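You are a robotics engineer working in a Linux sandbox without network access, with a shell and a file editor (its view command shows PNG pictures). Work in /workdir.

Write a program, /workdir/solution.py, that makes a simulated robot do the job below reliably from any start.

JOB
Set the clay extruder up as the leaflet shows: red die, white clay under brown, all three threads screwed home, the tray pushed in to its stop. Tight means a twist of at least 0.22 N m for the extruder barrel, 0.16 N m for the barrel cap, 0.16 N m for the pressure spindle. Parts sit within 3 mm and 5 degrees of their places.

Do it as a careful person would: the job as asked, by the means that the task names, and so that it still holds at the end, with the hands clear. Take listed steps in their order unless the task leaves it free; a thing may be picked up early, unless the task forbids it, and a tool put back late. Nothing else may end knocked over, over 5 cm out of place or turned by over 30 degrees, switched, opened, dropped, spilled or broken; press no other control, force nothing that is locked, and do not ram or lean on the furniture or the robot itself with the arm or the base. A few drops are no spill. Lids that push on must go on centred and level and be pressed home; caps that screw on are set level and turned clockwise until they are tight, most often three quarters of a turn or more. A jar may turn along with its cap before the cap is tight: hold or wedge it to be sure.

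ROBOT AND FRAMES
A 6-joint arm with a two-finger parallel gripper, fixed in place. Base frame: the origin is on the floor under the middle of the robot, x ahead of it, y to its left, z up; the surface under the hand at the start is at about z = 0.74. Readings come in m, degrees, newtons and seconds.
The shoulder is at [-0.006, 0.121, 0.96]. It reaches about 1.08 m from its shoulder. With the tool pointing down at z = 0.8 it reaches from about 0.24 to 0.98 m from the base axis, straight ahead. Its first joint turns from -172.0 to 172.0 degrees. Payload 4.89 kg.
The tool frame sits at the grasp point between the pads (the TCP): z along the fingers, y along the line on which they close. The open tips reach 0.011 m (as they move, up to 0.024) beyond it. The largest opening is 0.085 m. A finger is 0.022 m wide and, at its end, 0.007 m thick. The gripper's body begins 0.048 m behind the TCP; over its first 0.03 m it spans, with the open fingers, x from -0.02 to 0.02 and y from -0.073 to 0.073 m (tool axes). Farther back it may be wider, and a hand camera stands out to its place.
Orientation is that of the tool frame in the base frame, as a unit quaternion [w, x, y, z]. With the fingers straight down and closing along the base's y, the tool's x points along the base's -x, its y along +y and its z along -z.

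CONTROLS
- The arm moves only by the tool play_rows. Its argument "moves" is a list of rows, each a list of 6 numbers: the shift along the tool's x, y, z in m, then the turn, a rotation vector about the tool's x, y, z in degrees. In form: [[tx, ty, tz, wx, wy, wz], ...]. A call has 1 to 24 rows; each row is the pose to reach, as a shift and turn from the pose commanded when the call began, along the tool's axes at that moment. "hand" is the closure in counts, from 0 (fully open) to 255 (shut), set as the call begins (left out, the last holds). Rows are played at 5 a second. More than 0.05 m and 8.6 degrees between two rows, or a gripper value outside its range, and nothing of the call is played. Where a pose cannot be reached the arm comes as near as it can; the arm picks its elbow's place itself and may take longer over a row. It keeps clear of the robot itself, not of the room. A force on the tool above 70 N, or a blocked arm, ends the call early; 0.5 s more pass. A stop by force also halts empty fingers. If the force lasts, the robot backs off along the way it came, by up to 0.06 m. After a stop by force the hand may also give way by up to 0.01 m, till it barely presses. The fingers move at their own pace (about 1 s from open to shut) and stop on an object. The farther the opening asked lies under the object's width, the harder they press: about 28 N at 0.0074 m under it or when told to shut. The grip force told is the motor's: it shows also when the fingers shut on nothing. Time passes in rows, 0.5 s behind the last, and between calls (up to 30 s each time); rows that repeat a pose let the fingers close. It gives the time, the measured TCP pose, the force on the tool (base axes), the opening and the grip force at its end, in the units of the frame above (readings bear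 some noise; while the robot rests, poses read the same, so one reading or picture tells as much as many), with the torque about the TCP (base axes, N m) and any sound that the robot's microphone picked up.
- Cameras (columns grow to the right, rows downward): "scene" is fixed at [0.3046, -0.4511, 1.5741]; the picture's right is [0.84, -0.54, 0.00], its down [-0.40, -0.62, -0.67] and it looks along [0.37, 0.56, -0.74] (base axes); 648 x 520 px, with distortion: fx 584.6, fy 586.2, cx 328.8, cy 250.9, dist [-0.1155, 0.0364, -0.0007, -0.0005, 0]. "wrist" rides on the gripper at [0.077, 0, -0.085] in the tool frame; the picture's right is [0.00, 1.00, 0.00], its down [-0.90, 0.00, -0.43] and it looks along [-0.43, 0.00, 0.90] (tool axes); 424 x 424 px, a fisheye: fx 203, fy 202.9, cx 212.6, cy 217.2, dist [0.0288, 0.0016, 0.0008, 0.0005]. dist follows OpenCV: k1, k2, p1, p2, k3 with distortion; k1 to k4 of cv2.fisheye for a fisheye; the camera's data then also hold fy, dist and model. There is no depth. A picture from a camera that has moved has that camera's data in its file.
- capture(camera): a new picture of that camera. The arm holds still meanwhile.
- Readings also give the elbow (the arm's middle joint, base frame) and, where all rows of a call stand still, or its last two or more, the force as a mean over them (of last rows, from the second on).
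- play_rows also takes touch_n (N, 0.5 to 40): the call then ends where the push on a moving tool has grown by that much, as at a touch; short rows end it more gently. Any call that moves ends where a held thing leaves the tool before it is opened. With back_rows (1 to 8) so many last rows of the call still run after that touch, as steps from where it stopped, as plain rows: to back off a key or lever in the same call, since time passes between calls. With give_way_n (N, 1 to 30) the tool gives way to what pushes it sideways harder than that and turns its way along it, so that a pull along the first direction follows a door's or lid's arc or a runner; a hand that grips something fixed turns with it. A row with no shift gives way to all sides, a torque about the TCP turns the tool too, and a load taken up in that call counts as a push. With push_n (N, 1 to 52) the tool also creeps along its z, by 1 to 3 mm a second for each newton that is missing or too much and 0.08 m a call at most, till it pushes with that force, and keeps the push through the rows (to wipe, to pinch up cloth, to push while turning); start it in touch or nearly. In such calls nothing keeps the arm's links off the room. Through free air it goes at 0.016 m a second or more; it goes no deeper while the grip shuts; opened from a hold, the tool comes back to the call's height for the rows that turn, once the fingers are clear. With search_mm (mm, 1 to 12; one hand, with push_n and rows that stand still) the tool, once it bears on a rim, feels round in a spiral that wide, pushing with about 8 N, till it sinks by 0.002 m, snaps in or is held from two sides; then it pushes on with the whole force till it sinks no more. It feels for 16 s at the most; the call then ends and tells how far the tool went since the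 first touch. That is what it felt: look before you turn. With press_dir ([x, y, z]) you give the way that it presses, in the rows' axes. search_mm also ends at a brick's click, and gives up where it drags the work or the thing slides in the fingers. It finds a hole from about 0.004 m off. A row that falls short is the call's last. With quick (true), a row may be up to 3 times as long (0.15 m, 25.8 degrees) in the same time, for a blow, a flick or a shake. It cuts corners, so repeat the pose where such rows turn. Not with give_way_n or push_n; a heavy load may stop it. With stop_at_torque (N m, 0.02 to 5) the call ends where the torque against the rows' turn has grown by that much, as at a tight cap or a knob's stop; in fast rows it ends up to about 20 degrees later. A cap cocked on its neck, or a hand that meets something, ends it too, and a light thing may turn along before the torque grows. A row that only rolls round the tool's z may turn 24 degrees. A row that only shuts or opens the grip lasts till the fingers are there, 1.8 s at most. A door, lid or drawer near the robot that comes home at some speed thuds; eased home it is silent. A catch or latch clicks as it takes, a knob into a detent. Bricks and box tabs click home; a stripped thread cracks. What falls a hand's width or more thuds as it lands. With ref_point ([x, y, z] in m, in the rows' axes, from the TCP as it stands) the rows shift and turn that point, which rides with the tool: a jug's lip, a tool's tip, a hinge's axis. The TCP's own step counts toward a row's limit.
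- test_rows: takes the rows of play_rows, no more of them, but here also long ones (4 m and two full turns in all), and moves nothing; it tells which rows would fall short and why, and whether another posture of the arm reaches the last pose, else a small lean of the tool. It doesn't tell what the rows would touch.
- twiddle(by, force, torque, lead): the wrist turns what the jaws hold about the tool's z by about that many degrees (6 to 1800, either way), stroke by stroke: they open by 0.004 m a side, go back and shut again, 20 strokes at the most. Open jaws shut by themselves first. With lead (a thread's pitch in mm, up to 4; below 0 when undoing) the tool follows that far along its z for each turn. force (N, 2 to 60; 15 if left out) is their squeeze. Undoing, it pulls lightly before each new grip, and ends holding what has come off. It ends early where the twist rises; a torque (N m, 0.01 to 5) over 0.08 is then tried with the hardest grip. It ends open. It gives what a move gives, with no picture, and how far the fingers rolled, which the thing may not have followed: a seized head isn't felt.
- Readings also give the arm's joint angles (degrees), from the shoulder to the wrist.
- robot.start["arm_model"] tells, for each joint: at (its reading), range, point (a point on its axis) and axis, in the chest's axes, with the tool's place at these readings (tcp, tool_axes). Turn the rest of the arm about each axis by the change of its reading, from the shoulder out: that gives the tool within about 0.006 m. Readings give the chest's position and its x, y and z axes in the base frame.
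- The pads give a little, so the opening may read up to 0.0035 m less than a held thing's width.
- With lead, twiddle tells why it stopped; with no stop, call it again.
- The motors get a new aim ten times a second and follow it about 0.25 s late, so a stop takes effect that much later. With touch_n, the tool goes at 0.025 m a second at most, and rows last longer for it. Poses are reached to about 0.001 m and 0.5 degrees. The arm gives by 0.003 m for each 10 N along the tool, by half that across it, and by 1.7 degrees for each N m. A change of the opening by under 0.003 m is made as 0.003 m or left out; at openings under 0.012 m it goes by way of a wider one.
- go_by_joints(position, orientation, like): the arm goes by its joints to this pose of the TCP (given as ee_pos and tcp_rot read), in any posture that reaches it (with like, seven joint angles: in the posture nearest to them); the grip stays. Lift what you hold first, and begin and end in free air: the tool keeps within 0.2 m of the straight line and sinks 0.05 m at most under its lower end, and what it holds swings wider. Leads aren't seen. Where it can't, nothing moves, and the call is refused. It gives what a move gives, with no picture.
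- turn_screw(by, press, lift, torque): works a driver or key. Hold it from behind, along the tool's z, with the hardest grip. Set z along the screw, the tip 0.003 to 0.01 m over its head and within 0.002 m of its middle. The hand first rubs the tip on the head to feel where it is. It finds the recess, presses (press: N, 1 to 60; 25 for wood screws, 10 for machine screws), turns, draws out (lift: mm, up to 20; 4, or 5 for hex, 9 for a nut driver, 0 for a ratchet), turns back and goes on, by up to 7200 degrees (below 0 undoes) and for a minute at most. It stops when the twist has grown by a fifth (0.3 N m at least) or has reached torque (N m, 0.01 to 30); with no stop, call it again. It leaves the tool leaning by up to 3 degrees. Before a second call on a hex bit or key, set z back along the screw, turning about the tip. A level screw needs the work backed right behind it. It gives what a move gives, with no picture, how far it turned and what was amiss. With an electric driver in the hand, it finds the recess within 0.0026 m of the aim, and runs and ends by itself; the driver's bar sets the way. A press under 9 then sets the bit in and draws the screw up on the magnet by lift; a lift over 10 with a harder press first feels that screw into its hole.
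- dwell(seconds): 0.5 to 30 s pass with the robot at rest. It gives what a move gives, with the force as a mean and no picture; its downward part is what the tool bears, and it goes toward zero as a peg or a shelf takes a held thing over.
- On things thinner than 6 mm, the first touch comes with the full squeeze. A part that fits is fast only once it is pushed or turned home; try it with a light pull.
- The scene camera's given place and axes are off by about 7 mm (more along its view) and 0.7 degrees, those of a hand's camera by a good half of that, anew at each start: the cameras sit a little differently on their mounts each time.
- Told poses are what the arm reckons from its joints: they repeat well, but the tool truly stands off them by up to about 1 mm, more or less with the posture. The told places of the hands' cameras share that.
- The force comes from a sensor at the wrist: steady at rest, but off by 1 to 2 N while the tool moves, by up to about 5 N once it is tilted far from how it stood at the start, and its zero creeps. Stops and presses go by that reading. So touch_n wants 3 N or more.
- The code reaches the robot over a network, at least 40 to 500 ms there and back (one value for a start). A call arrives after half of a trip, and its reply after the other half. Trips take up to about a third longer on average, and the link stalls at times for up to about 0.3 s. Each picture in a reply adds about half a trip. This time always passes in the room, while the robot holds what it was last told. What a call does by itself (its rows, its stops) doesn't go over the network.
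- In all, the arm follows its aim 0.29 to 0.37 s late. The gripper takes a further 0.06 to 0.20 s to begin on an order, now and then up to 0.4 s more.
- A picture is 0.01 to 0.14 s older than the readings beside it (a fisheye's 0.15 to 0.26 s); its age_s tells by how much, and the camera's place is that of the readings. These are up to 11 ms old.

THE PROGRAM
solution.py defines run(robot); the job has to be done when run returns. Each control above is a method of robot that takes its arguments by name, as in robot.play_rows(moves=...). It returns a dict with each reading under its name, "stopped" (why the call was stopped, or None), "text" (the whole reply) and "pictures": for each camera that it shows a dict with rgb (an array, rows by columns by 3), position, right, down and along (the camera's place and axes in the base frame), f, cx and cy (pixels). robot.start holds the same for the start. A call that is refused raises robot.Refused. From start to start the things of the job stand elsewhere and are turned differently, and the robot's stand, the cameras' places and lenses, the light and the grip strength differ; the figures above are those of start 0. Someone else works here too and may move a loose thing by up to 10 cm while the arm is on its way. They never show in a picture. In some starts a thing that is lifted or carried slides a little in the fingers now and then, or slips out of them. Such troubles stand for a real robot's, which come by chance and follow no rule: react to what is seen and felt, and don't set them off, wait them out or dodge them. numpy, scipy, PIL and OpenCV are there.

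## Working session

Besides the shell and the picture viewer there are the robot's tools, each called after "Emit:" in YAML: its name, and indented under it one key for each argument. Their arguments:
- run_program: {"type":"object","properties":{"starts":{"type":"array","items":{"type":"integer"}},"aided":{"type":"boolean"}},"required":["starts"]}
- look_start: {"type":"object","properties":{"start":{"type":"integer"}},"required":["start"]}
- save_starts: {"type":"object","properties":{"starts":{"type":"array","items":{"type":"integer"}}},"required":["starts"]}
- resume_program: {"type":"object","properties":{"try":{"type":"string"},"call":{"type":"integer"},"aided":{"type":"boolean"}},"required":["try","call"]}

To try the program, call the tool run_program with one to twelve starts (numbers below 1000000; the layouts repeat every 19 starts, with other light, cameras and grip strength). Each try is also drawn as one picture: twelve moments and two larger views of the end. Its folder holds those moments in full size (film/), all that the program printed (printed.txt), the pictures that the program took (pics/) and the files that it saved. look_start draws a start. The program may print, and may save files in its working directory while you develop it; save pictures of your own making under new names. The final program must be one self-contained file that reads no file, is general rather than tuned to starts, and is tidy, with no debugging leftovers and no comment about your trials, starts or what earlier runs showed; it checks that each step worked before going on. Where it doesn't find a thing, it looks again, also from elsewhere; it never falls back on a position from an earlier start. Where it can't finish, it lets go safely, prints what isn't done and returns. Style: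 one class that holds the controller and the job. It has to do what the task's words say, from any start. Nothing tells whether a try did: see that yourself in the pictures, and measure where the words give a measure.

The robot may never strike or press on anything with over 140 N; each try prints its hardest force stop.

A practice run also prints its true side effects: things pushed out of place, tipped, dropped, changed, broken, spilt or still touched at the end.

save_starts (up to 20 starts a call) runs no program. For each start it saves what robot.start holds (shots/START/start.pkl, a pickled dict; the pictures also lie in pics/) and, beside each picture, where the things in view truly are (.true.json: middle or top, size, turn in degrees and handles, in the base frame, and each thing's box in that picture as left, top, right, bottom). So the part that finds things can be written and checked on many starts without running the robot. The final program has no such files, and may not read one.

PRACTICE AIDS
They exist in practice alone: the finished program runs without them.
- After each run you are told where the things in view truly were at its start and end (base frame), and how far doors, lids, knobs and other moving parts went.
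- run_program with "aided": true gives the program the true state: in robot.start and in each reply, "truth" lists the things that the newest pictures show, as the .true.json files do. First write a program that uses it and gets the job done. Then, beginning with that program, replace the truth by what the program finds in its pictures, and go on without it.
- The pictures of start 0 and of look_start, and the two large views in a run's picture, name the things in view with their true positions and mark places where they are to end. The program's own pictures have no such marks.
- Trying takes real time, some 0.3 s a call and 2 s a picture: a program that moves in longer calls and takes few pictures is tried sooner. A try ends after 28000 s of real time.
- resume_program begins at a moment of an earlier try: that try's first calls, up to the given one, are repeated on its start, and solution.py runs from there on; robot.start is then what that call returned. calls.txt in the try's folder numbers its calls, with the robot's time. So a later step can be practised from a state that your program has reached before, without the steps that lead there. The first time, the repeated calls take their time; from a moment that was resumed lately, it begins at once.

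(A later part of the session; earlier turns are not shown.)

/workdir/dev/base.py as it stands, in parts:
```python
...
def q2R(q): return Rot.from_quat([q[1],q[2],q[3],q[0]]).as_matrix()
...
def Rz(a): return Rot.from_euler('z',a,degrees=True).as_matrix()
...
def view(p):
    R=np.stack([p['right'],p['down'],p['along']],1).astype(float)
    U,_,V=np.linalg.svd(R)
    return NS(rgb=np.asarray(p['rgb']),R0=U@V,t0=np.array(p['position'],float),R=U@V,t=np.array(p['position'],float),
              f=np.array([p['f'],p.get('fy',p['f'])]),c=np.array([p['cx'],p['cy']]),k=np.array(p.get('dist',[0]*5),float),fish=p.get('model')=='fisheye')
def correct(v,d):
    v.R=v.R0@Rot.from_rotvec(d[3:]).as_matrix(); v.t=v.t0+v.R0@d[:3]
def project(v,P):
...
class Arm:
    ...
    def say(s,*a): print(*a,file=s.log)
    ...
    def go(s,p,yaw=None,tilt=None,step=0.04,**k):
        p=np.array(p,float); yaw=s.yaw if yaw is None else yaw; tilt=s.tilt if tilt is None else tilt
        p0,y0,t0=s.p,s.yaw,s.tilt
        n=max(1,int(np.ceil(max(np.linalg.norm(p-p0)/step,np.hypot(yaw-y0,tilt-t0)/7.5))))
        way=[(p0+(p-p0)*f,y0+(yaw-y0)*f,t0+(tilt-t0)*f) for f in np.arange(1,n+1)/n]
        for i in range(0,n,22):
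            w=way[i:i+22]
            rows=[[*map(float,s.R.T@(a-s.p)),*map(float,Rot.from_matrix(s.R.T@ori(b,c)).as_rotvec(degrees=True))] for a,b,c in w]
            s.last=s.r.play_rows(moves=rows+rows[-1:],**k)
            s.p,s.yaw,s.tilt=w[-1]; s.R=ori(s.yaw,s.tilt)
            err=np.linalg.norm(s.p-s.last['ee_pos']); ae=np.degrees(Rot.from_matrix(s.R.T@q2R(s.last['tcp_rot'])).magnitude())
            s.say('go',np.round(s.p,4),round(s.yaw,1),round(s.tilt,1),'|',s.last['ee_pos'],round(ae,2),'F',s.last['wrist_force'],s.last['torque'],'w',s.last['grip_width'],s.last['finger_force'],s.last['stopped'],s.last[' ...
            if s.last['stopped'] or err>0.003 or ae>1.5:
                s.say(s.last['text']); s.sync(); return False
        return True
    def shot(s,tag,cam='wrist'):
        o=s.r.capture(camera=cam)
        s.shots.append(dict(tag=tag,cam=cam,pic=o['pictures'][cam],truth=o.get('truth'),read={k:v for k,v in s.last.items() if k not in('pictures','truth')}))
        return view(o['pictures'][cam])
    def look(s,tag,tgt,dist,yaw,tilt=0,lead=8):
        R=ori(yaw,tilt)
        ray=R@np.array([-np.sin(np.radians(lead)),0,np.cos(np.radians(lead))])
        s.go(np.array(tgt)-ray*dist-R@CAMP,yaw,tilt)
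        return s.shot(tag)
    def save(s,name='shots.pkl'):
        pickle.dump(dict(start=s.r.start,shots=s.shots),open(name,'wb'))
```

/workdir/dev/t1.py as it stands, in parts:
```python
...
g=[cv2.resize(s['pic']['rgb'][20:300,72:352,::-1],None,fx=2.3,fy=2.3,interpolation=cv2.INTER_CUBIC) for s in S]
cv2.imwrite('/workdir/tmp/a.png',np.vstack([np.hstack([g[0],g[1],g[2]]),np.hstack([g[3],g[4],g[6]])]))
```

```bash
cd /workdir; cat > dev/fit.py <<'E'
from base import *
MIX=np.array([[0.3,0.5,0.2],[1.2,-1.2,0],[-0.5,-0.5,1.0]],np.float32)
def prep(v):
    im=v.rgb.astype(np.float32)
    lum=im.mean(2); ok=(lum>40)&(np.ptp(im,axis=2)<0.25*lum)
    v.img=(im/np.median(im[ok],axis=0))@MIX.T
    return v
def box(x0,x1,y0,y1,z0,z1): return NS(lo=np.array([x0,y0,z0])/1000,hi=np.array([x1,y1,z1])/1000,r=0)
def tube(d,z0,z1,bore=0): return NS(lo=np.array([-d/2,-d/2,z0])/1000,hi=np.array([d/2,d/2,z1])/1000,r=d/2000,bore=bore/2000)
def edges(solids,eye,gap):
    P,T,I=[],[],[]
    def line(a,b,i):
        n=int(np.linalg.norm(b-a)/gap+0.37)
        if n:
            P.append(a+np.outer((np.arange(n)+0.5)/n,b-a)); T.append(np.tile((b-a)/np.linalg.norm(b-a),(n,1))); I.append(np.full(n,i))
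    for i,s in enumerate(solids):
        if not s.r:
            for k in range(3):
                for u in (s.lo,s.hi):
                    for w in (s.lo,s.hi):
                        a=np.empty(3); a[k-1]=u[k-1]; a[k-2]=w[k-2]; a[k]=s.lo[k]
                        b=a.copy(); b[k]=s.hi[k]; line(a,b,i)
            continue
        for r in (s.r,s.bore):
            if r:
                a=np.linspace(0,2*np.pi,max(12,int(2*np.pi*r/gap+0.37)),endpoint=False)
                for z in (s.lo[2],s.hi[2]):
                    P.append(np.c_[r*np.cos(a),r*np.sin(a),a*0+z]); T.append(np.c_[-np.sin(a),np.cos(a),a*0]); I.append(np.full(len(a),i))
        d=np.hypot(eye[0],eye[1])
        if d>s.r:
            for a in np.arctan2(eye[1],eye[0])+np.array([-1,1])*np.arccos(s.r/d):
                x,y=s.r*np.cos(a),s.r*np.sin(a); line(np.array([x,y,s.lo[2]]),np.array([x,y,s.hi[2]]),i)
    return np.vstack(P),np.vstack(T),np.concatenate(I)
def hidden(solids,P,eye,grow=-1e-4):
    d=eye-P; d=np.where(abs(d)<1e-9,1e-9,d); out=np.zeros(len(P),bool)
    for s in solids:
        a=(s.lo-grow-P)/d; b=(s.hi+grow-P)/d
        t0=np.maximum(np.minimum(a,b).max(1),0); t1=np.minimum(np.maximum(a,b).min(1),1)
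        if s.r:
            A=(d[:,:2]**2).sum(1); m=-(P[:,:2]*d[:,:2]).sum(1)/A
            miss=((P[:,:2]+m[:,None]*d[:,:2])**2).sum(1)
            h=np.sqrt(np.maximum((s.r+grow)**2-miss,0)/A)
            t0=np.maximum(t0,m-h); t1=np.minimum(t1,m+h)
            if s.bore:
                h=np.sqrt(np.maximum((s.bore-grow)**2-miss,0)/A)
                t1=np.where((t0>m-h)&(t1<m+h),t0,t1)
        out|=t1>t0
    return out
def reach(w): return 0.024-0.057+np.sqrt(0.057**2-(w/2-0.006)**2)
def hand(w):
    h=w*500; t=reach(w)*1000; out=[box(-38,38,-38,38,-150,-78),box(-20,20,-55,55,-78,-56)]
    for s in(-1,1):
        y=lambda a,b:sorted((s*a,s*b))
        out+=[box(-11,11,*y(h,h+7.5),t-38,t),box(-13,13,*y(h,h+27),t-52,t-36),box(-7,7,*y(h+7,h+16),t-38,t-15),box(-19,19,*y(min(h,14),max(h+30,60)),-78,t-48)]
    return out
MOUNT=None
def pose(p,R):
    T=np.eye(4); T[:3,:3]=R; T[:3,3]=p; return T
def into(T,P): return (P-T[:3,3])@T[:3,:3]
def outof(T,P): return P@T[:3,:3].T+T[:3,3]
def load(s):
    v=prep(view(s['pic'])); v.tool=None
    if s['cam']=='wrist':
        v.tool=pose(s['read']['ee_pos'],q2R(s['read']['tcp_rot'])); v.hand=hand(s['read']['grip_width'])
    v.truth={t['name']:t for t in s.get('truth') or []}
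    return v
def seen(v,P,grow=0.003):
    px=project(v,P); h,w=v.rgb.shape[:2]
    ok=(px>5).all(1)&(px<(w-6,h-6)).all(1)&((P-v.t)@v.R[:,2]>0.01)
    if v.tool is not None:
        ok&=np.hypot(*(px-v.c).T)<0.47*w
        ok&=~hidden(v.hand,into(v.tool,P),into(v.tool,v.t),grow)
    return ok
def sample(img,px,how=cv2.INTER_LINEAR):
    q=px.reshape(-1,2).astype(np.float32); n=len(q)
    q=np.vstack([q,np.zeros((-n%512,2),np.float32)]).reshape(-1,512,2)
    o=cv2.remap(img,q,None,how,borderMode=cv2.BORDER_REPLICATE)
    return o.reshape((-1,)+img.shape[2:])[:n].reshape(px.shape[:-1]+img.shape[2:])
def snap(v,px,n,span):
    s=np.arange(-span-1.5,span+1.51,0.5); t=n[:,::-1]*(1,-1)
    q=px[:,None,None]+s[:,None,None]*n[:,None,None]+np.array([-1,0,1])[:,None]*t[:,None,None]
    prof=sample(v.img,q,cv2.INTER_CUBIC).mean(2)
    g=np.linalg.norm(prof[:,4:]-prof[:,:-4],axis=2); s=s[2:-2]
    a,b,c=g[:,:-2],g[:,1:-1],g[:,2:]; s=s[1:-1]
    val=np.sqrt(b)*((b>=a)&(b>c))*np.exp(-(s/span)**2)
    k=val.argmax(1); i=np.arange(len(k)); a,b,c=a[i,k],b[i,k],c[i,k]
    return s[k]+0.25*(a-c)/np.minimum(a-2*b+c,-1e-6), b*(val[i,k]>0)
def fit(views,model,x,prior,spans=(6,4,3,2,2,1.5,1.5),gap=0.0025,weak=0.06):
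    """model(x) -> list of (pose, solids); may change the views' cameras."""
    x=np.array(x,float); x0=x.copy(); prior=np.array(prior,float)
    def points(x,keep=None):
        things=model(x); out=[]
        for j,v in enumerate(views):
            P,T,I=[],[],[]
            for m,(M,sol) in enumerate(things):
                p,t,i=edges(sol,into(M,v.t),gap); P.append(outof(M,p)); T.append(t@M[:3,:3].T); I.append(i+100*m)
            P,T,I=np.vstack(P),np.vstack(T),np.concatenate(I)
            if keep is None:
                k=seen(v,P)
                for M,sol in things: k&=~hidden(sol,into(M,P),into(M,v.t))
                px=project(v,P[k]); t=project(v,P[k]+1e-4*T[k])-px; L=np.linalg.norm(t,axis=1)
                out.append(NS(k=k,px=px,n=t[:,::-1]*(1,-1)/L[:,None],w=np.minimum(1,L*gap/1e-4/2.5),I=I[k],P=P[k]))
            else: out.append(project(v,P[keep[j].k]))
        return out
    for span in spans:
        E=points(x)
        for e,v in zip(E,views): e.d,e.g=snap(v,e.px,e.n,span) if len(e.px) else (np.zeros(0),)*2
        d=np.concatenate([e.d for e in E]); g=np.concatenate([e.g for e in E])
        w=np.concatenate([e.w for e in E])*np.clip((g-weak)/0.15,0,1)
        J=np.stack([np.concatenate([((p-e.px)*e.n).sum(1) for p,e in zip(points(x+1e-4*prior*u,E),E)])/1e-4 for u in np.eye(len(x))],1)
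        z=np.zeros(len(x)); z0=(x-x0)/prior
        for _ in range(8):
            r=d-J@z; W=w/(1+(r/(0.3*span))**2)**2/0.5**2
            H=J.T@(W[:,None]*J)+np.eye(len(x)); z=np.linalg.solve(H,J.T@(W*d)-z0)
        x+=z*prior
    model(x)
    return NS(x=x,sd=np.sqrt(np.diag(np.linalg.inv(H)))*prior,rms=np.sqrt(np.average(r**2,weights=W+1e-9)),support=np.mean((abs(r)<1)&(g>weak*1.5)),E=E)
def draw(v,things,zoom=3,crop=None,half=70,E=None):
    im=cv2.resize(np.ascontiguousarray(v.rgb[...,::-1]),None,fx=zoom,fy=zoom,interpolation=cv2.INTER_CUBIC); allp=[]
    for M,sol in things:
        p,t,i=edges(sol,into(M,v.t),0.0025); P=outof(M,p); k=np.ones(len(P),bool)
        for M2,s2 in things: k&=~hidden(s2,into(M2,P),into(M2,v.t))
        px=project(v,P[k]); allp.append(px)
        for q in (px+0.5)*zoom-0.5: cv2.circle(im,(int(q[0]*16),int(q[1]*16)),12,(255,0,255),-1,cv2.LINE_AA,4)
    if half is None: return im
    a=np.vstack(allp); c=(a.min(0)+a.max(0))/2 if crop is None else np.array(crop)
    return cv2.getRectSubPix(im,(2*half*zoom,2*half*zoom),tuple(np.round(c*zoom)+0.5))
def sheet(ims,cols,name='/workdir/tmp/a.png'):
    ims=list(ims)
    while len(ims)%cols: ims.append(np.zeros_like(ims[0]))
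    cv2.imwrite(name,np.vstack([np.hstack(ims[i:i+cols]) for i in range(0,len(ims),cols)]))
E
cat > dev/t3.py <<'E'
import sys,time; sys.path.insert(0,'/workdir/dev')
from fit import *
np.set_printoptions(precision=2,suppress=True,linewidth=200)
nm='bx0 bx1 by bz tx0 tx1 ty tz cd cz cr cf hole'.split()
d0=np.array([-78.1,47.1,64.1,5.1,-38.1,37.1,48.1,60.1,42.1,69.1,35.1,64.1,25.1])
def solids(d): 
    return [box(d[0],d[1],-d[2],d[2],0,d[3]),box(d[4],d[5],-d[6],d[6],d[3],d[7]),tube(d[8],d[7],d[9],d[10]),tube(d[10],d[7],d[11],d[12])]
for st,c0 in [(0,(0.665,0.0266,0)),(1,None),(2,None),(14,None)]:
    D=pickle.load(open(f'/workdir/runs/004_start{st}/shots.pkl','rb'))
    V=[load(s) for s in D['shots'] if s['tag']=='stand']
    if c0 is None:
        best=[]
        v=V[-1]; im=v.rgb.astype(np.float32)+4
        g=cv2.GaussianBlur(((im[...,1]/im[...,0]>1.18)&(im[...,1]/im[...,2]>1.03)).astype(np.float32),(0,0),1)
        c=np.array([float(x) for x in open(f'/workdir/runs/004_start{st}/log.txt').read().split('stand [')[1].split(']')[0].split()])
        for yaw in range(-40,41,4):
            M=pose([0,0,0.74],Rz(yaw))
            sq=np.array([(x,y,0.005) for x in np.linspace(-0.074,0.043,10) for y in(-0.06,0.06)]+[(-0.074,y,0.005) for y in np.linspace(-.06,.06,10)])
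            so=np.array([(x,y,0.005) for x in np.linspace(-0.074,0.043,10) for y in(-0.068,0.068)]+[(-0.082,y,0.005) for y in np.linspace(-.06,.06,10)]+[(0.017*np.cos(a),0.017*np.sin(a),0.067) for a in range(12)])
            for dx in np.arange(0,0.05,0.002):
                for dy in np.arange(-0.03,0.03,0.002):
                    t=np.r_[c[:2]+(dx,dy),0]
                    best.append((sample(g,project(v,outof(M,sq)+t)).sum()-sample(g,project(v,outof(M,so)+t)).sum(),t[0],t[1],np.radians(yaw)))
        c0=max(best)[1:]
    def model(x):
        for v in V: correct(v,x[3:9])
        return [(pose([x[0],x[1],0.74],Rz(np.degrees(x[2]))),solids(x[9:] if len(x)>9 else d0))]
    t=time.time()
    o=fit(V,model,np.r_[c0,np.zeros(6)],[.01,.01,.1]+[.004]*3+[.007]*3,spans=(8,6,5,4,3,3))
    o=fit(V,model,np.r_[o.x,d0],[.01,.01,.1]+[.004]*3+[.007]*3+[2]*len(d0),spans=(3,2,2,2,1.5,1.5,1.5))
    print(st,o.x[:2]*1000,np.degrees(o.x[2]).round(2),o.x[3:6]*1000,np.degrees(o.x[6:9]),round(o.rms,2),round(o.support,2),round(time.time()-t,1))
    print('   ',dict(zip(nm,o.x[9:].round(1).tolist())))
    if st==14: sheet([draw(V[i],model(o.x),half=90,zoom=3) for i in(0,1,2,3,6,7)],3)
print(o.sd[:9]*1000,o.sd[9:])
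E
python3 dev/t3.py
```

```text
0 [665.33  26.66] 0.08 [ 1.43 -0.89 -4.31] [-0.2   0.24  0.5 ] 0.27 0.76 1.8
    {'bx0': -79.6, 'bx1': 49.3, 'by': 64.7, 'bz': 5.5, 'tx0': -39.9, 'tx1': 39.8, 'ty': 48.7, 'tz': 60.3, 'cd': 39.9, 'cz': 71.3, 'cr': 35.9, 'cf': 67.9, 'hole': 25.3}Traceback (most recent call last):
  File "/workdir/dev/t3.py", line 30, in <module>
    o=fit(V,model,np.r_[o.x,d0],[.01,.01,.1]+[.004]*3+[.007]*3+[2]*len(d0),spans=(3,2,2,2,1.5,1.5,1.5))
  File "/workdir/dev/fit.py", line 110, in fit
    J=np.stack([np.concatenate([((p-e.px)*e.n).sum(1) for p,e in zip(points(x+1e-4*prior*u,E),E)])/1e-4 for u in np.eye(len(x))],1)
                                                                     ~~~~~~^^^^^^^^^^^^^^^^^^
  File "/workdir/dev/fit.py", line 103, in points
    else: out.append(project(v,P[keep[j].k]))
                               ~^^^^^^^^^^^
IndexError: boolean index did not match indexed array along axis 0; size of axis is 1154 but size of corresponding boolean axis is 1150
```

View /workdir/tmp/a.png

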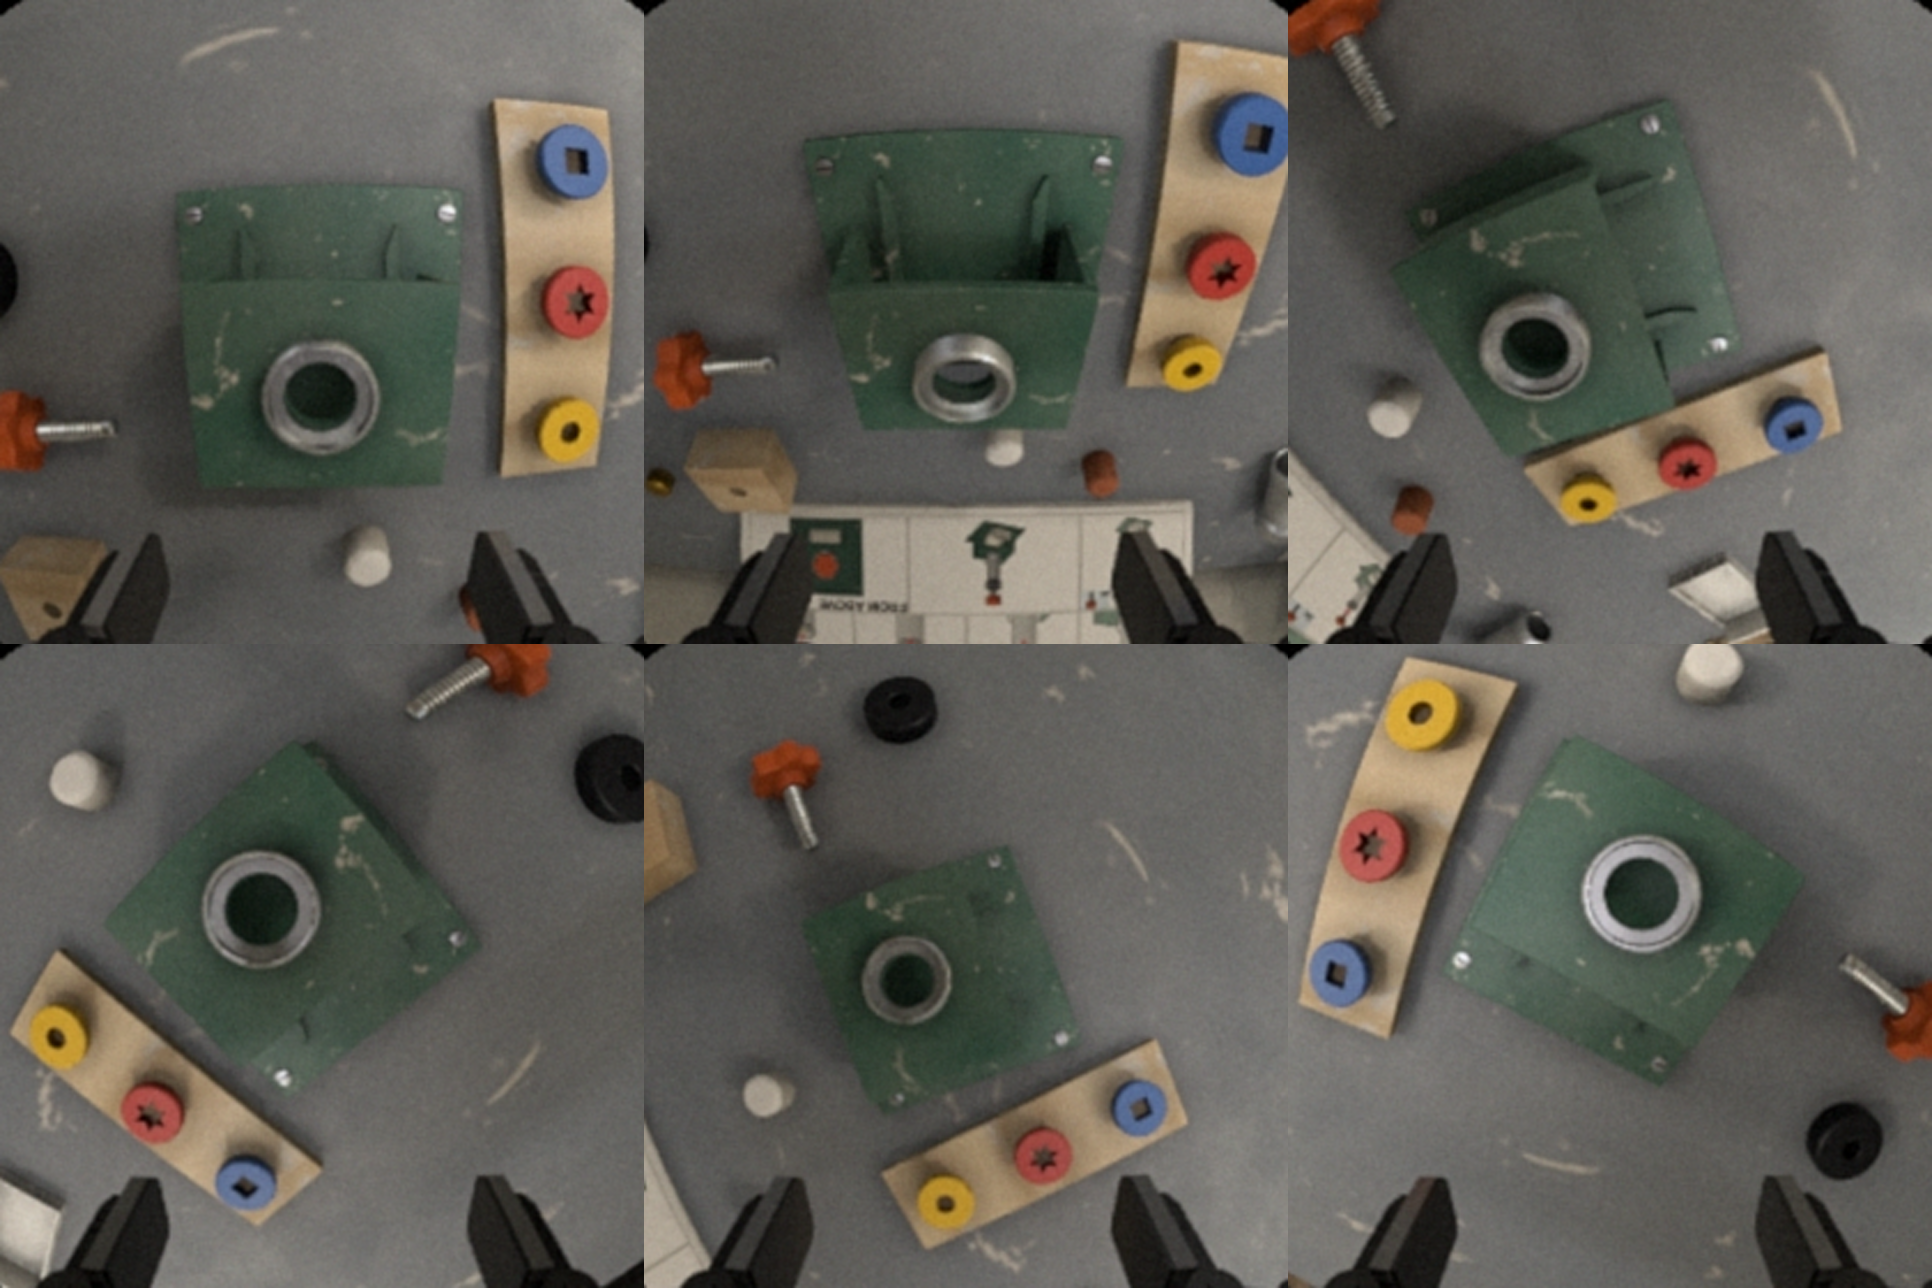

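```bash
cd /workdir; sed -i 's/points(x+1e-4\*prior\*u,E),E)\])\/1e-4/points(x+1e-7*prior*u,E),E)])\/1e-7/' dev/fit.py; sed -i 's/^d0=.*/d0=np.array([-80,50,65,5.5,-40,40,49,60.3,40,71.3,35.9,68,25.3])+0.013/; s/half=90,zoom=3) for i in(0,1,2,3,6,7)/half=80,zoom=3) for i in(0,1,7)/' dev/t3.py; python3 dev/t3.py
```

```text
0 [665.38  26.69] 0.12 [ 1.4  -0.62 -4.82] [-0.17  0.26  0.46] 0.26 0.76 1.7
    {'bx0': -79.9, 'bx1': 49.5, 'by': 64.8, 'bz': 5.4, 'tx0': -40.0, 'tx1': 39.9, 'ty': 48.9, 'tz': 60.3, 'cd': 40.0, 'cz': 71.5, 'cr': 36.0, 'cf': 68.1, 'hole': 25.4}
1 [565.06  25.5 ] -0.09 [ 2.44  1.11 -2.93] [-0.48 -0.18  0.13] 0.23 0.78 1.7
    {'bx0': -80.7, 'bx1': 50.6, 'by': 65.6, 'bz': 2.0, 'tx0': -40.2, 'tx1': 39.8, 'ty': 48.9, 'tz': 59.5, 'cd': 40.0, 'cz': 70.6, 'cr': 36.1, 'cf': 67.0, 'hole': 25.6}
2 [715.35 -24.92] -0.25 [-1.62 -1.08 -0.17] [-0.52 -0.15  0.2 ] 0.23 0.69 1.7
    {'bx0': -81.0, 'bx1': 51.0, 'by': 65.9, 'bz': 1.0, 'tx0': -40.2, 'tx1': 40.0, 'ty': 49.1, 'tz': 59.2, 'cd': 40.1, 'cz': 71.4, 'cr': 35.9, 'cf': 67.4, 'hole': 25.1}
14 [565.73 -75.54] -0.2 [-1.57  3.95 -4.08] [-0.4   0.52  0.26] 0.22 0.82 1.8
    {'bx0': -79.8, 'bx1': 50.0, 'by': 65.1, 'bz': 5.5, 'tx0': -39.9, 'tx1': 40.0, 'ty': 48.9, 'tz': 60.8, 'cd': 39.4, 'cz': 72.6, 'cr': 36.0, 'cf': 68.7, 'hole': 25.7}
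[0.07 0.06 1.89 0.09 0.17 0.39 0.53 0.82 1.6 ] [0.19 0.21 0.15 0.21 0.11 0.1  0.11 0.11 0.11 0.13 0.1  0.14 0.08]
```

```bash
cd /workdir; cat > solution.py <<'E'
import sys; sys.path.insert(0,'/workdir/dev')
from base import *
def run(robot):
    a=Arm(robot)
    a.go([0.52,0.05,1.08],0,0)
    v=a.shot('over'); T={t['name']:t for t in a.shots[-1]['truth']}
    c=np.array(T['screw block']['centre'])+(-0.145,0.17,0); c[2]=0.8
    for d,yaw,tilt in [(0.17,0,0),(0.17,0,30),(0.17,70,15),(0.17,140,0),(0.22,70,-15),(0.22,-70,-15),(0.17,-150,0),(0.17,-70,15),(0.25,0,0)]:
        a.look('stand',c+(-0.02,0,0),d,yaw,tilt)
    a.look('rails',c+(-0.04,0,-0.04),0.12,0,50)
    a.look('rails',c+(-0.04,0,-0.04),0.12,20,45)
    a.look('rails',c+(-0.04,0,-0.04),0.12,-20,45)
    for n in ['catch tray','extruder barrel','star die','white clay roll','brown clay roll','screw block','barrel cap','pressure spindle','brass piston']:
        p=np.array(T[n]['centre'])
        a.go([a.p[0],a.p[1],0.92],0,0); a.go([p[0],p[1],0.92],0,0)
        for d,yaw,tilt in [(0.17,0,0),(0.13,-80,35),(0.13,0,45),(0.13,80,35)]:
            a.look(n,p,d,yaw,tilt)
    a.go([a.p[0],a.p[1],0.92],0,0); a.go([0.45,0.25,0.9],0,0)
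    for h in (0,60,120,180,220,255):
        a.last=robot.play_rows(moves=[[0]*6]*6,hand=h); a.shot('hand'); a.say(h,a.last['grip_width'])
    a.shot('scene','scene')
    a.save()
E
```

```text
(no output)
```

Emit:
run_program:
  starts: [4]
  aided: true

```text
start 4: the program crashed; ended at 2 s after 2 calls; force stops 0; side effects: none; picture: runs/005_start4/film.png
truly, at the start (base frame, m): star die middle [0.773, 0.24, 0.762], turned -94.0 degrees; white clay roll middle [0.784, 0.147, 0.754], turned 118.0 degrees; brown clay roll middle [0.82, -0.016, 0.754], turned -130.0 degrees; brass piston middle [0.446, -0.014, 0.748], turned -41.0 degrees; catch tray middle [0.499, 0.083, 0.755], turned 14.0 degrees; extruder barrel middle [0.735, 0.372, 0.762], turned -124.0 degrees; barrel cap middle [0.695, -0.201, 0.75], turned -130.0 degrees; pressure spindle middle [0.65, -0.053, 0.761], turned 38.0 degrees
truly, at the end (base frame, m): star die middle [0.773, 0.24, 0.762], turned -94.0 degrees; white clay roll middle [0.784, 0.147, 0.754], turned 118.0 degrees; brown clay roll middle [0.82, -0.016, 0.754], turned -130.0 degrees; brass piston middle [0.446, -0.014, 0.748], turned -41.0 degrees; catch tray middle [0.499, 0.083, 0.755], turned 14.0 degrees; extruder barrel middle [0.735, 0.372, 0.762], turned -124.0 degrees; barrel cap middle [0.695, -0.201, 0.75], turned -130.0 degrees; pressure spindle middle [0.65, -0.053, 0.761], turned 38.0 degrees; square die middle [0.709, 0.245, 0.762], turned -94.0 degrees
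Traceback (most recent call last):
  File "solution.py", line 7, in run
    c=np.array(T['screw block']['centre'])+(-0.145,0.17,0); c[2]=0.8
               ~^^^^^^^^^^^^^^^
KeyError: 'screw block'
```

```bash
cd /workdir; grep -v ^go runs/005_start4/log.txt | head -30; cat > dev/t1.py <<'E'
import sys; sys.path.insert(0,'/workdir/dev')
from fit import *
D=pickle.load(open('/workdir/runs/005_start4/shots.pkl','rb'))
def crop(s,h,z):
    v=view(s['pic']); T={t['name']:t for t in s['truth']}
    c=project(v,T[s['tag']]['centre']) if s['tag'] in T else (212,160)
    return cv2.resize(cv2.getRectSubPix(np.ascontiguousarray(v.rgb[...,::-1]),(2*h,2*h),tuple(np.round(c)+0.5)),(z,z),interpolation=cv2.INTER_CUBIC)
g=lambda n:[s for s in D['shots'] if s['tag']==n]
sheet([crop(s,100,400) for s in g('rails')+g('rails')[:0]+g('screw block')[:1]+g('catch tray')+g('extruder barrel')]+[crop(s,65,400) for s in g('pressure spindle')],4)
sheet([crop(s,45,300) for n in ['star die','white clay roll','barrel cap','brass piston'] for s in g(n)[:3:2]],4,'/workdir/tmp/b.png')
E
python3 dev/t1.py
```

```text
Traceback (most recent call last):
  File "/workdir/dev/t1.py", line 3, in <module>
    D=pickle.load(open('/workdir/runs/005_start4/shots.pkl','rb'))
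                  ~~~~^^^^^^^^^^^^^^^^^^^^^^^^^^^^^^^^^^^^^^^^^^^
FileNotFoundError: [Errno 2] No such file or directory: '/workdir/runs/005_start4/shots.pkl'
```

```bash
cd /workdir; sed -i "s/    c=np.array(T\['screw block'\]\['centre'\])+(-0.145,0.17,0); c\[2\]=0.8/    T['screw block']=dict(centre=[0.81,-0.095,0.758]); c=np.array([0.665,0.075,0.8])/" solution.py; sed -i 's/005_start4/006_start4/' dev/t1.py; python3 - <<'E'
import sys; sys.path.insert(0,'/workdir/dev')
from base import *
v=view(pickle.load(open('/workdir/shots/4/start.pkl','rb'))['pictures']['scene'])
print(project(v,[[0.665,0.075,0.812],[0.81,-0.095,0.776]]), 'expected about (281,263) (252,210)')
E
```

```text
[[274.4662925  260.81427075]
 [246.6035412  210.256354  ]] expected about (281,263) (252,210)
```

Emit:
run_program:
  starts: [4]
  aided: true

```text
start 4: the program ran to its end; ended at 199 s after 131 calls; force stops 0; side effects: none; picture: runs/006_start4/film.png
truly, at the start (base frame, m): star die middle [0.773, 0.24, 0.762], turned -94.0 degrees; white clay roll middle [0.784, 0.147, 0.754], turned 118.0 degrees; brown clay roll middle [0.82, -0.016, 0.754], turned -130.0 degrees; brass piston middle [0.446, -0.014, 0.748], turned -41.0 degrees; catch tray middle [0.499, 0.083, 0.755], turned 14.0 degrees; extruder barrel middle [0.735, 0.372, 0.762], turned -124.0 degrees; barrel cap middle [0.695, -0.201, 0.75], turned -130.0 degrees; pressure spindle middle [0.65, -0.053, 0.761], turned 38.0 degrees
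truly, at the end (base frame, m): star die middle [0.773, 0.24, 0.762], turned -94.0 degrees; white clay roll middle [0.785, 0.051, 0.754], turned 117.0 degrees; brown clay roll middle [0.82, -0.016, 0.754], turned -130.0 degrees; brass piston middle [0.446, -0.014, 0.748], turned -41.0 degrees; catch tray middle [0.499, 0.083, 0.755], turned 14.0 degrees; extruder barrel middle [0.735, 0.372, 0.762], turned -124.0 degrees; barrel cap middle [0.695, -0.201, 0.75], turned -130.0 degrees; pressure spindle middle [0.65, -0.053, 0.761], turned 38.0 degrees; square die middle [0.709, 0.245, 0.762], turned -94.0 degrees; roof beam middle [0.632, 0.477, 0.759], turned 0.0 degrees; roof beam middle [0.632, 0.515, 0.759], turned 0.0 degrees; ribbed drying board middle [0.632, 0.515, 0.747], turned -90.0 degrees; die board middle [0.773, 0.24, 0.749], turned -94.0 degrees; roof beam middle [0.632, 0.553, 0.759], turned 0.0 degrees; coil die middle [0.837, 0.235, 0.762], turned -94.0 degrees; flat roof middle [0.755, 0.515, 0.75], turned -90.0 degrees
```

```bash
cd /workdir; grep -v ^go runs/006_start4/log.txt | head -30; python3 dev/t1.py
```

```text
time: 178.9
ee_pos: [0.4554, -0.0216, 0.8192]
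tcp_rot: [0.346, 0.215, 0.91, -0.085]
wrist_force: [-2.7, 0.6, 3.1]
torque: [0.11, 0.0, 0.03]
grip_width: 0.0853
finger_force: 0.0
joint angles: [-19.7, 33.2, 0.0, 159.8, 234.4, 94.9, 4.9]
elbow: [0.2811, -0.072, 1.316]
out of reach, approached as far as the arm can: row 8 (row 8: the arm would meet the robot's body; short by 0.001 m and 5.0 degrees)
joints allow a turn about the tool's z of: [170.0, -180.0]
chest position: [-0.0, -0.0002, 0.9599]
chest axes: [[1.0, 0.0, 0.0001], [0.0, 1.0, -0.0001], [-0.0001, 0.0001, 1.0]]
time: 179.9
ee_pos: [0.4553, -0.0215, 0.8191]
tcp_rot: [0.346, 0.215, 0.909, -0.085]
wrist_force: [-2.9, 0.5, 2.4]
torque: [0.08, -0.1, 0.05]
grip_width: 0.0853
finger_force: 0.1
joint angles: [-19.7, 33.2, 0.0, 159.8, 234.5, 94.9, 5.1]
elbow: [0.282, -0.072, 1.3151]
out of reach, approached as far as the arm can: row 1 (row 1: the arm would meet the robot's body; short by 0.002 m and 7.0 degrees)
joints allow a turn about the tool's z of: [170.0, -180.0]
chest position: [0.0001, -0.0002, 0.9599]
chest axes: [[1.0, 0.0, 0.0], [0.0, 1.0, 0.0], [0.0, 0.0, 1.0]]
0 0.0853
60 0.0651
120 0.0451
180 0.0251
```

View /workdir/tmp/a.png

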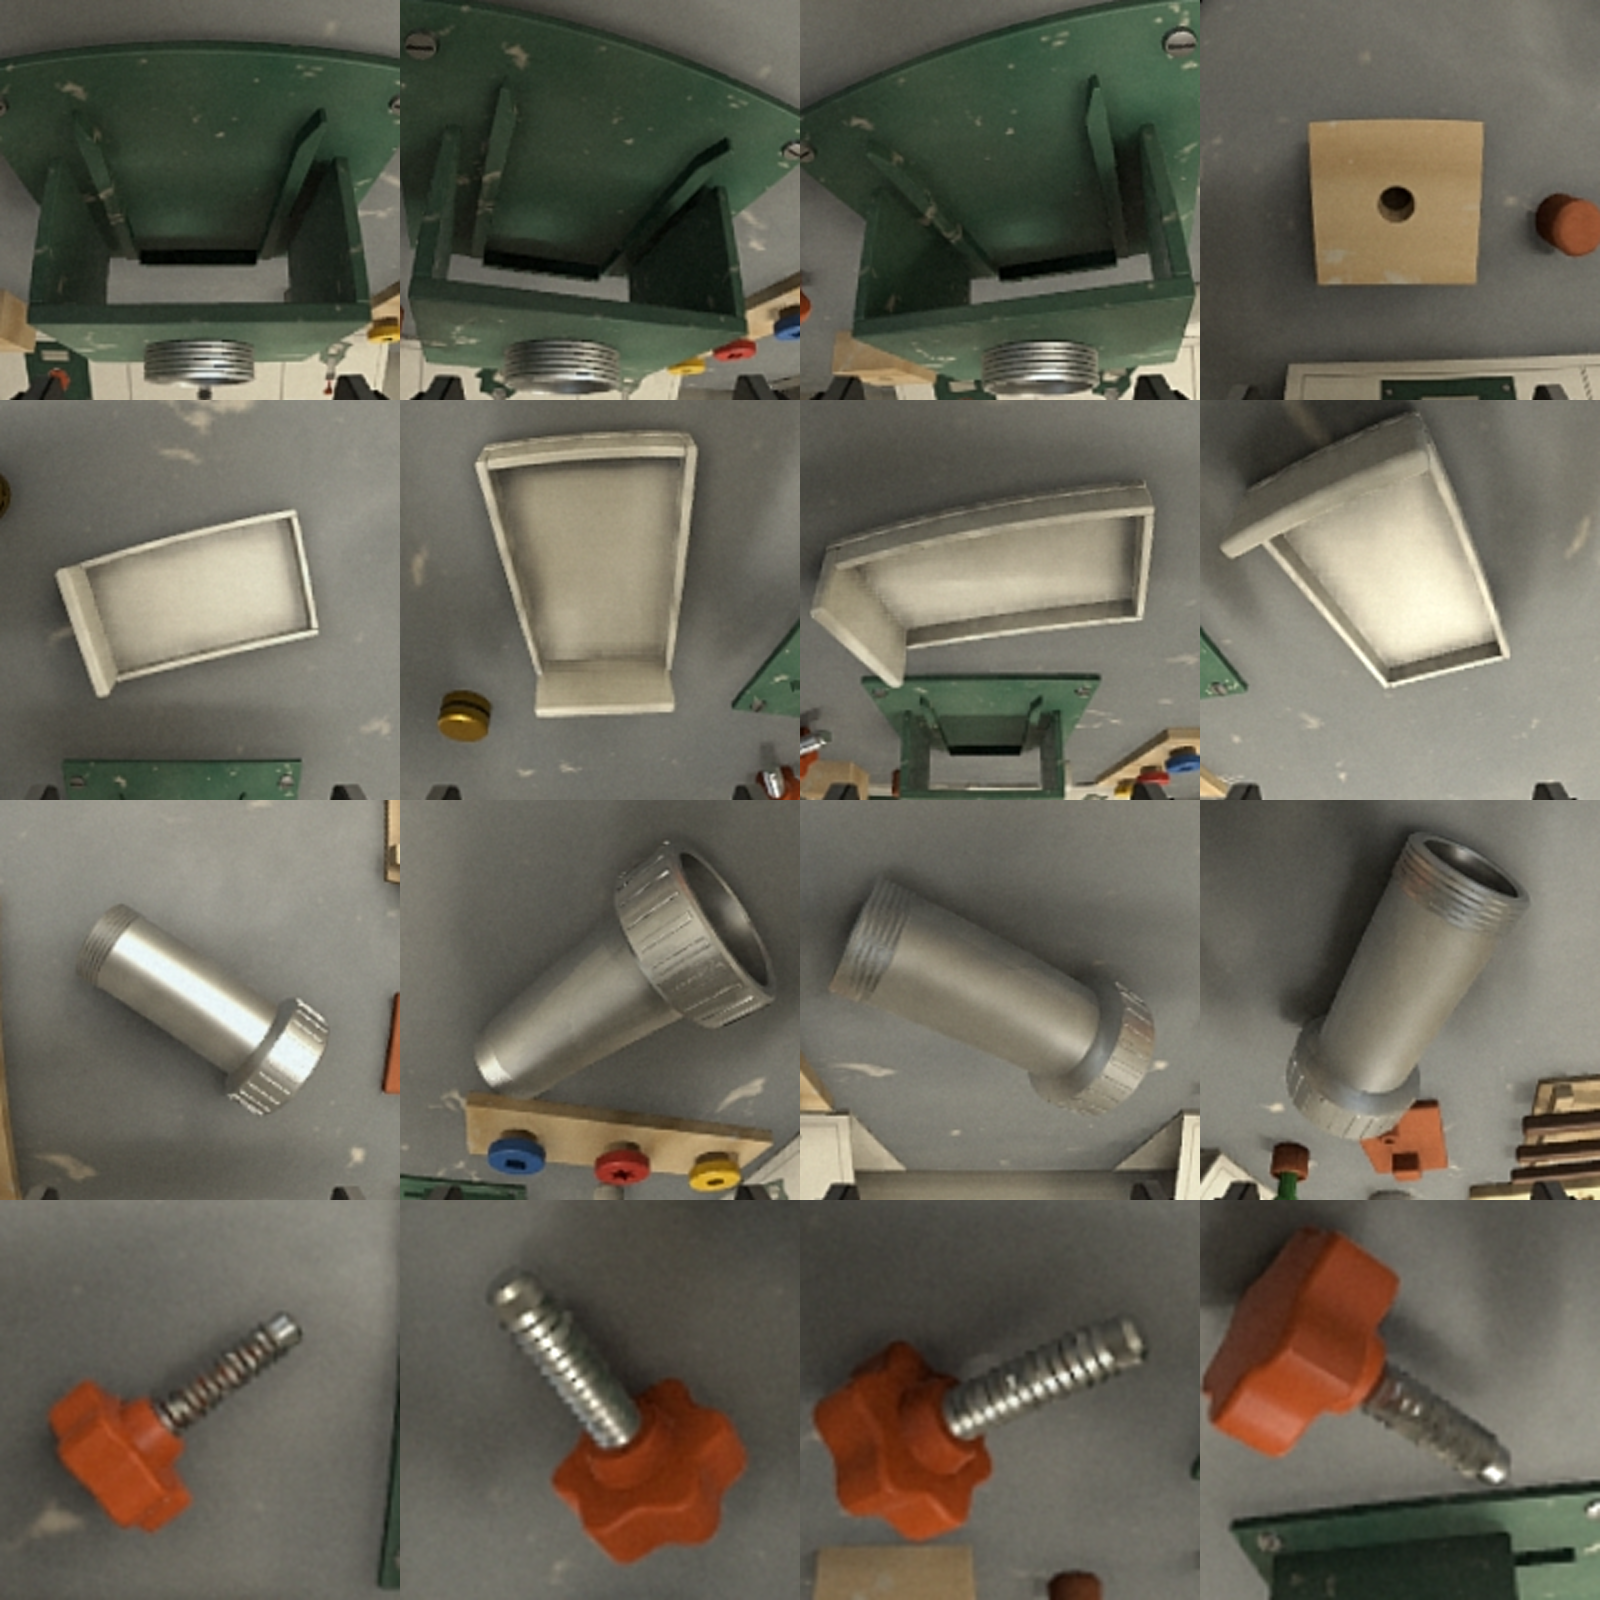

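View /workdir/tmp/b.png

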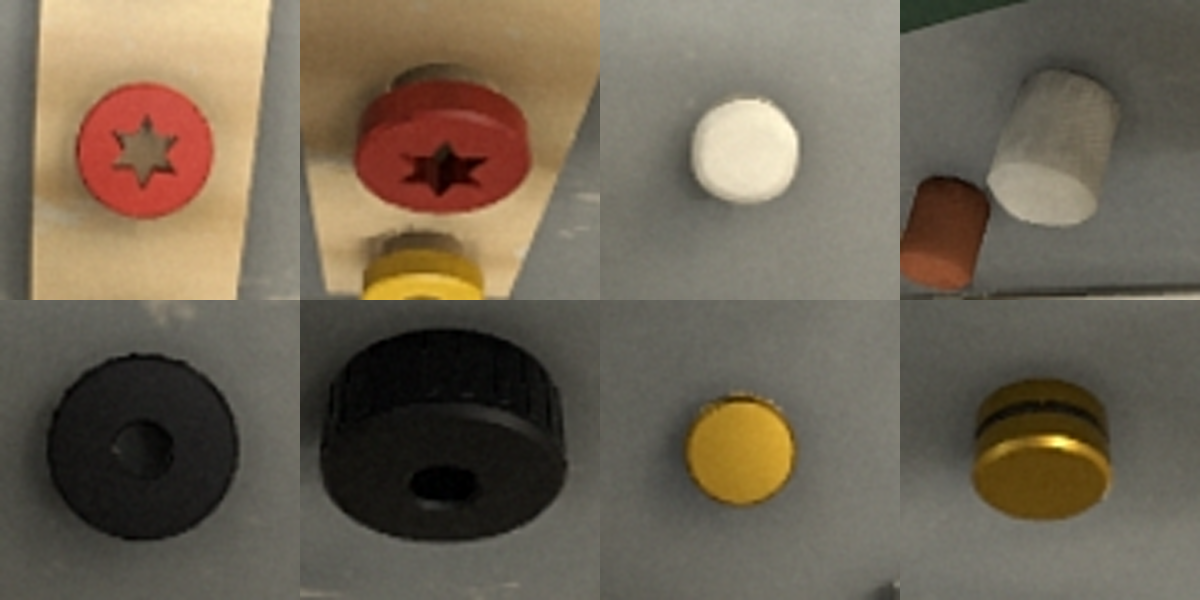

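```bash
cd /workdir; cat > dev/t4.py <<'E'
import sys,time; sys.path.insert(0,'/workdir/dev')
from fit import *
np.set_printoptions(precision=2,suppress=True,linewidth=200)
D=pickle.load(open('/workdir/runs/006_start4/shots.pkl','rb'))
A=[load(s) for s in D['shots']]
for v,s in zip(A,D['shots']): v.tag=s['tag']
G=lambda n:[v for v in A if v.tag==n]
STAND=[box(-80,50,-65,65,0,5),box(-40,40,-49,49,5,60.3),tube(40,60.3,71.8,36),tube(36,60.3,68,25.5)]
V=G('stand')
def model(x):
    for v in A: 
        if v.tool is not None: correct(v,x[4:10])
    return [(pose(x[:3],Rz(np.degrees(x[3]))),STAND)]
o=fit(V,model,np.r_[.665,.075,.74,0,np.zeros(6)],[.01,.01,.002,.1]+[.004]*3+[.007]*3,spans=(8,6,5,4,3,3,2,2,1.5,1.5))
print(o.x*1000,o.rms,o.support,o.sd*1000); SM=model(o.x)[0][0]
ims=[]
def dims(tag,mk,names,d0,R=None,dp=0.003,half=60,show=(0,2),zoom=3):
    V=G(tag); t=V[-1].truth.get(tag)
    def model(x):
        if t is None: return [(SM,mk(*x[6:]))]
        R0=Rz(t['yaw'])@(np.eye(3) if R is None else R)
        return [(pose(np.array(t['centre'])+x[:3],Rot.from_rotvec(x[3:6]).as_matrix()@R0),mk(*x[6:]))]
    a=0.05 if R is not None else 1e-4
    o=fit(V,model,np.r_[np.zeros(6),np.array(d0)+0.013],[dp,dp,0.001,a,a,0.02]+[1.5]*len(d0),spans=(4,3,3,3,2,2,2,1.5,1.5),gap=0.0015)
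    print(tag,o.x[:3]*1000,np.degrees(o.x[3:6]),round(o.rms,2),round(o.support,2),dict(zip(names.split(),o.x[6:].round(1).tolist())))
    for i in show: ims.append(cv2.resize(draw(V[i],model(o.x),zoom=zoom,half=half),(400,400),interpolation=cv2.INTER_AREA))
dims('rails',lambda bz,ri,ro,rz,sx,sy,sz,wi,tz:[box(-80,50,-65,65,0,bz),box(-50,40,ri,ro,bz,rz),box(-50,40,-ro,-ri,bz,rz),box(sx,sx+6,-sy,sy,bz,sz),box(-40,40,wi,49,bz,tz),box(-40,40,-49,-wi,bz,tz),box(-40,40,-49,49,tz,60.3)],'bz ri ro rz sx sy sz wi tz',[5,29,34,11,40,25,14,44,55],half=100,show=(0,1))
dims('catch tray',lambda w,y0,y1,h,t,hw,hy,hh,f:[box(-w,w,hy,y1,-15,f),box(-w,-w+t,hy,y1,f,h),box(w-t,w,hy,y1,f,h),box(-w+t,w-t,y1-t,y1,f,h),box(-hw,hw,y0,hy,-15,hh)],'w y0 y1 h t hw hy hh f',[28,-50,50,-3,2.5,28,-44,15,-13],half=95)
dims('extruder barrel',lambda nd,nz,nb,td,tb,z0,z1:[tube(nd,z0,nz,nb),tube(td,nz,z1,tb)],'nd nz nb td tb z0 z1',[51,-32,42,36,29,-50,50],R=Rx(95),half=95,show=(0,1,3))
dims('pressure spindle',lambda kd,k0,k1,hd,h0,sd,s0,pd,p0:[tube(kd,k0,k1),tube(hd,h0,k0),tube(sd,s0,h0),tube(pd,p0,s0)],'kd k0 k1 hd h0 sd s0 pd p0',[43,17,34,18,8,11,-28,9,-34],R=Rx(90),half=62,show=(0,2,3),zoom=4)
dims('star die',lambda d,a,b:[tube(d,a,b)],'d a b',[34,-4.5,4.5],show=())
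dims('white clay roll',lambda d,a,b:[tube(d,a,b)],'d a b',[25,-14.5,14.5],show=())
dims('brown clay roll',lambda d,a,b:[tube(d,a,b)],'d a b',[25,-14.5,14.5],show=())
dims('brass piston',lambda d,a,b:[tube(d,a,b)],'d a b',[27,-8.5,8.5],show=())
dims('barrel cap',lambda d,a,b,h:[tube(d,a,b,h)],'d a b h',[47,-10,10,14],show=(2,),half=45,zoom=5)
for v in G('screw block'): v.truth['screw block']=dict(centre=[0.81,-0.095,0.758],yaw=0)
dims('screw block',lambda w,t,h:[box(-w,w,-w,w,-18,t),tube(h,t-0.01,t+0.01)],'w t h',[32,18,13],show=(0,))
sheet(ims,4)
ims=[]
for v in G('hand')[::2]+G('hand')[-1:]:
    ims.append(draw(v,[(v.tool,v.hand)],zoom=2,half=130,crop=(212,300)))
sc=G('scene')[0]; h=G('hand')[-1]
print(project(sc,h.tool[:3,3]))
sheet(ims,4,'/workdir/tmp/b.png')
E
python3 dev/t4.py
```

```text
[665.31  75.14 740.02  -0.37  -0.28   0.85  -4.51  -3.79   6.9   -0.27] 0.2663513535543628 0.782126286060117 [0.02 0.06 0.08 2.67 0.11 0.12 0.08 0.54 1.09 2.36]
rails [0. 0. 0.] [0. 0. 0.] 0.26 0.71 {'bz': 3.5, 'ri': 29.4, 'ro': 35.3, 'rz': 9.8, 'sx': 42.2, 'sy': 28.6, 'sz': 12.3, 'wi': 44.3, 'tz': 55.1}
catch tray [ 0.16 -0.46  2.19] [-0.   -0.    0.14] 0.22 0.83 {'w': 28.1, 'y0': -50.1, 'y1': 50.4, 'h': -5.4, 't': 2.7, 'hw': 27.9, 'hy': -44.4, 'hh': 11.2, 'f': -14.9}
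extruder barrel [0.13 1.18 0.19] [-0.05 -0.41 -0.33] 0.28 0.04 {'nd': 51.9, 'nz': -32.1, 'nb': 42.2, 'td': 36.3, 'tb': 29.0, 'z0': -49.7, 'z1': 50.0}
pressure spindle [ 0.63 -0.02 -0.  ] [-0.73 -0.53  0.79] 0.37 0.53 {'kd': 43.3, 'k0': 18.3, 'k1': 33.1, 'hd': 15.7, 'h0': 7.7, 'sd': 11.5, 's0': -27.7, 'pd': 7.2, 'p0': -34.3}
star die [ 0.41 -0.15  0.09] [-0. -0.  0.] 0.19 0.94 {'d': 34.0, 'a': -3.4, 'b': 3.6}
white clay roll [-0.35 -0.12 -0.23] [-0. -0. -0.] 0.22 0.28 {'d': 25.2, 'a': -13.0, 'b': 12.5}
brown clay roll [-0.23 -0.3   0.09] [-0. -0.  0.] 0.25 0.9 {'d': 25.3, 'a': -11.7, 'b': 11.9}
brass piston [ 0.63 -1.06 -0.1 ] [-0. -0.  0.] 0.22 0.86 {'d': 27.0, 'a': -7.3, 'b': 7.1}
barrel cap [-0.38 -0.08 -0.23] [-0. -0.  0.] 0.22 0.87 {'d': 46.2, 'a': -9.0, 'b': 8.5, 'h': 12.9}
screw block [ 0.16 -0.02  0.22] [-0.   -0.    0.08] 0.17 0.97 {'w': 32.0, 't': 17.3, 'h': 14.0}
[366.37 322.35]
```

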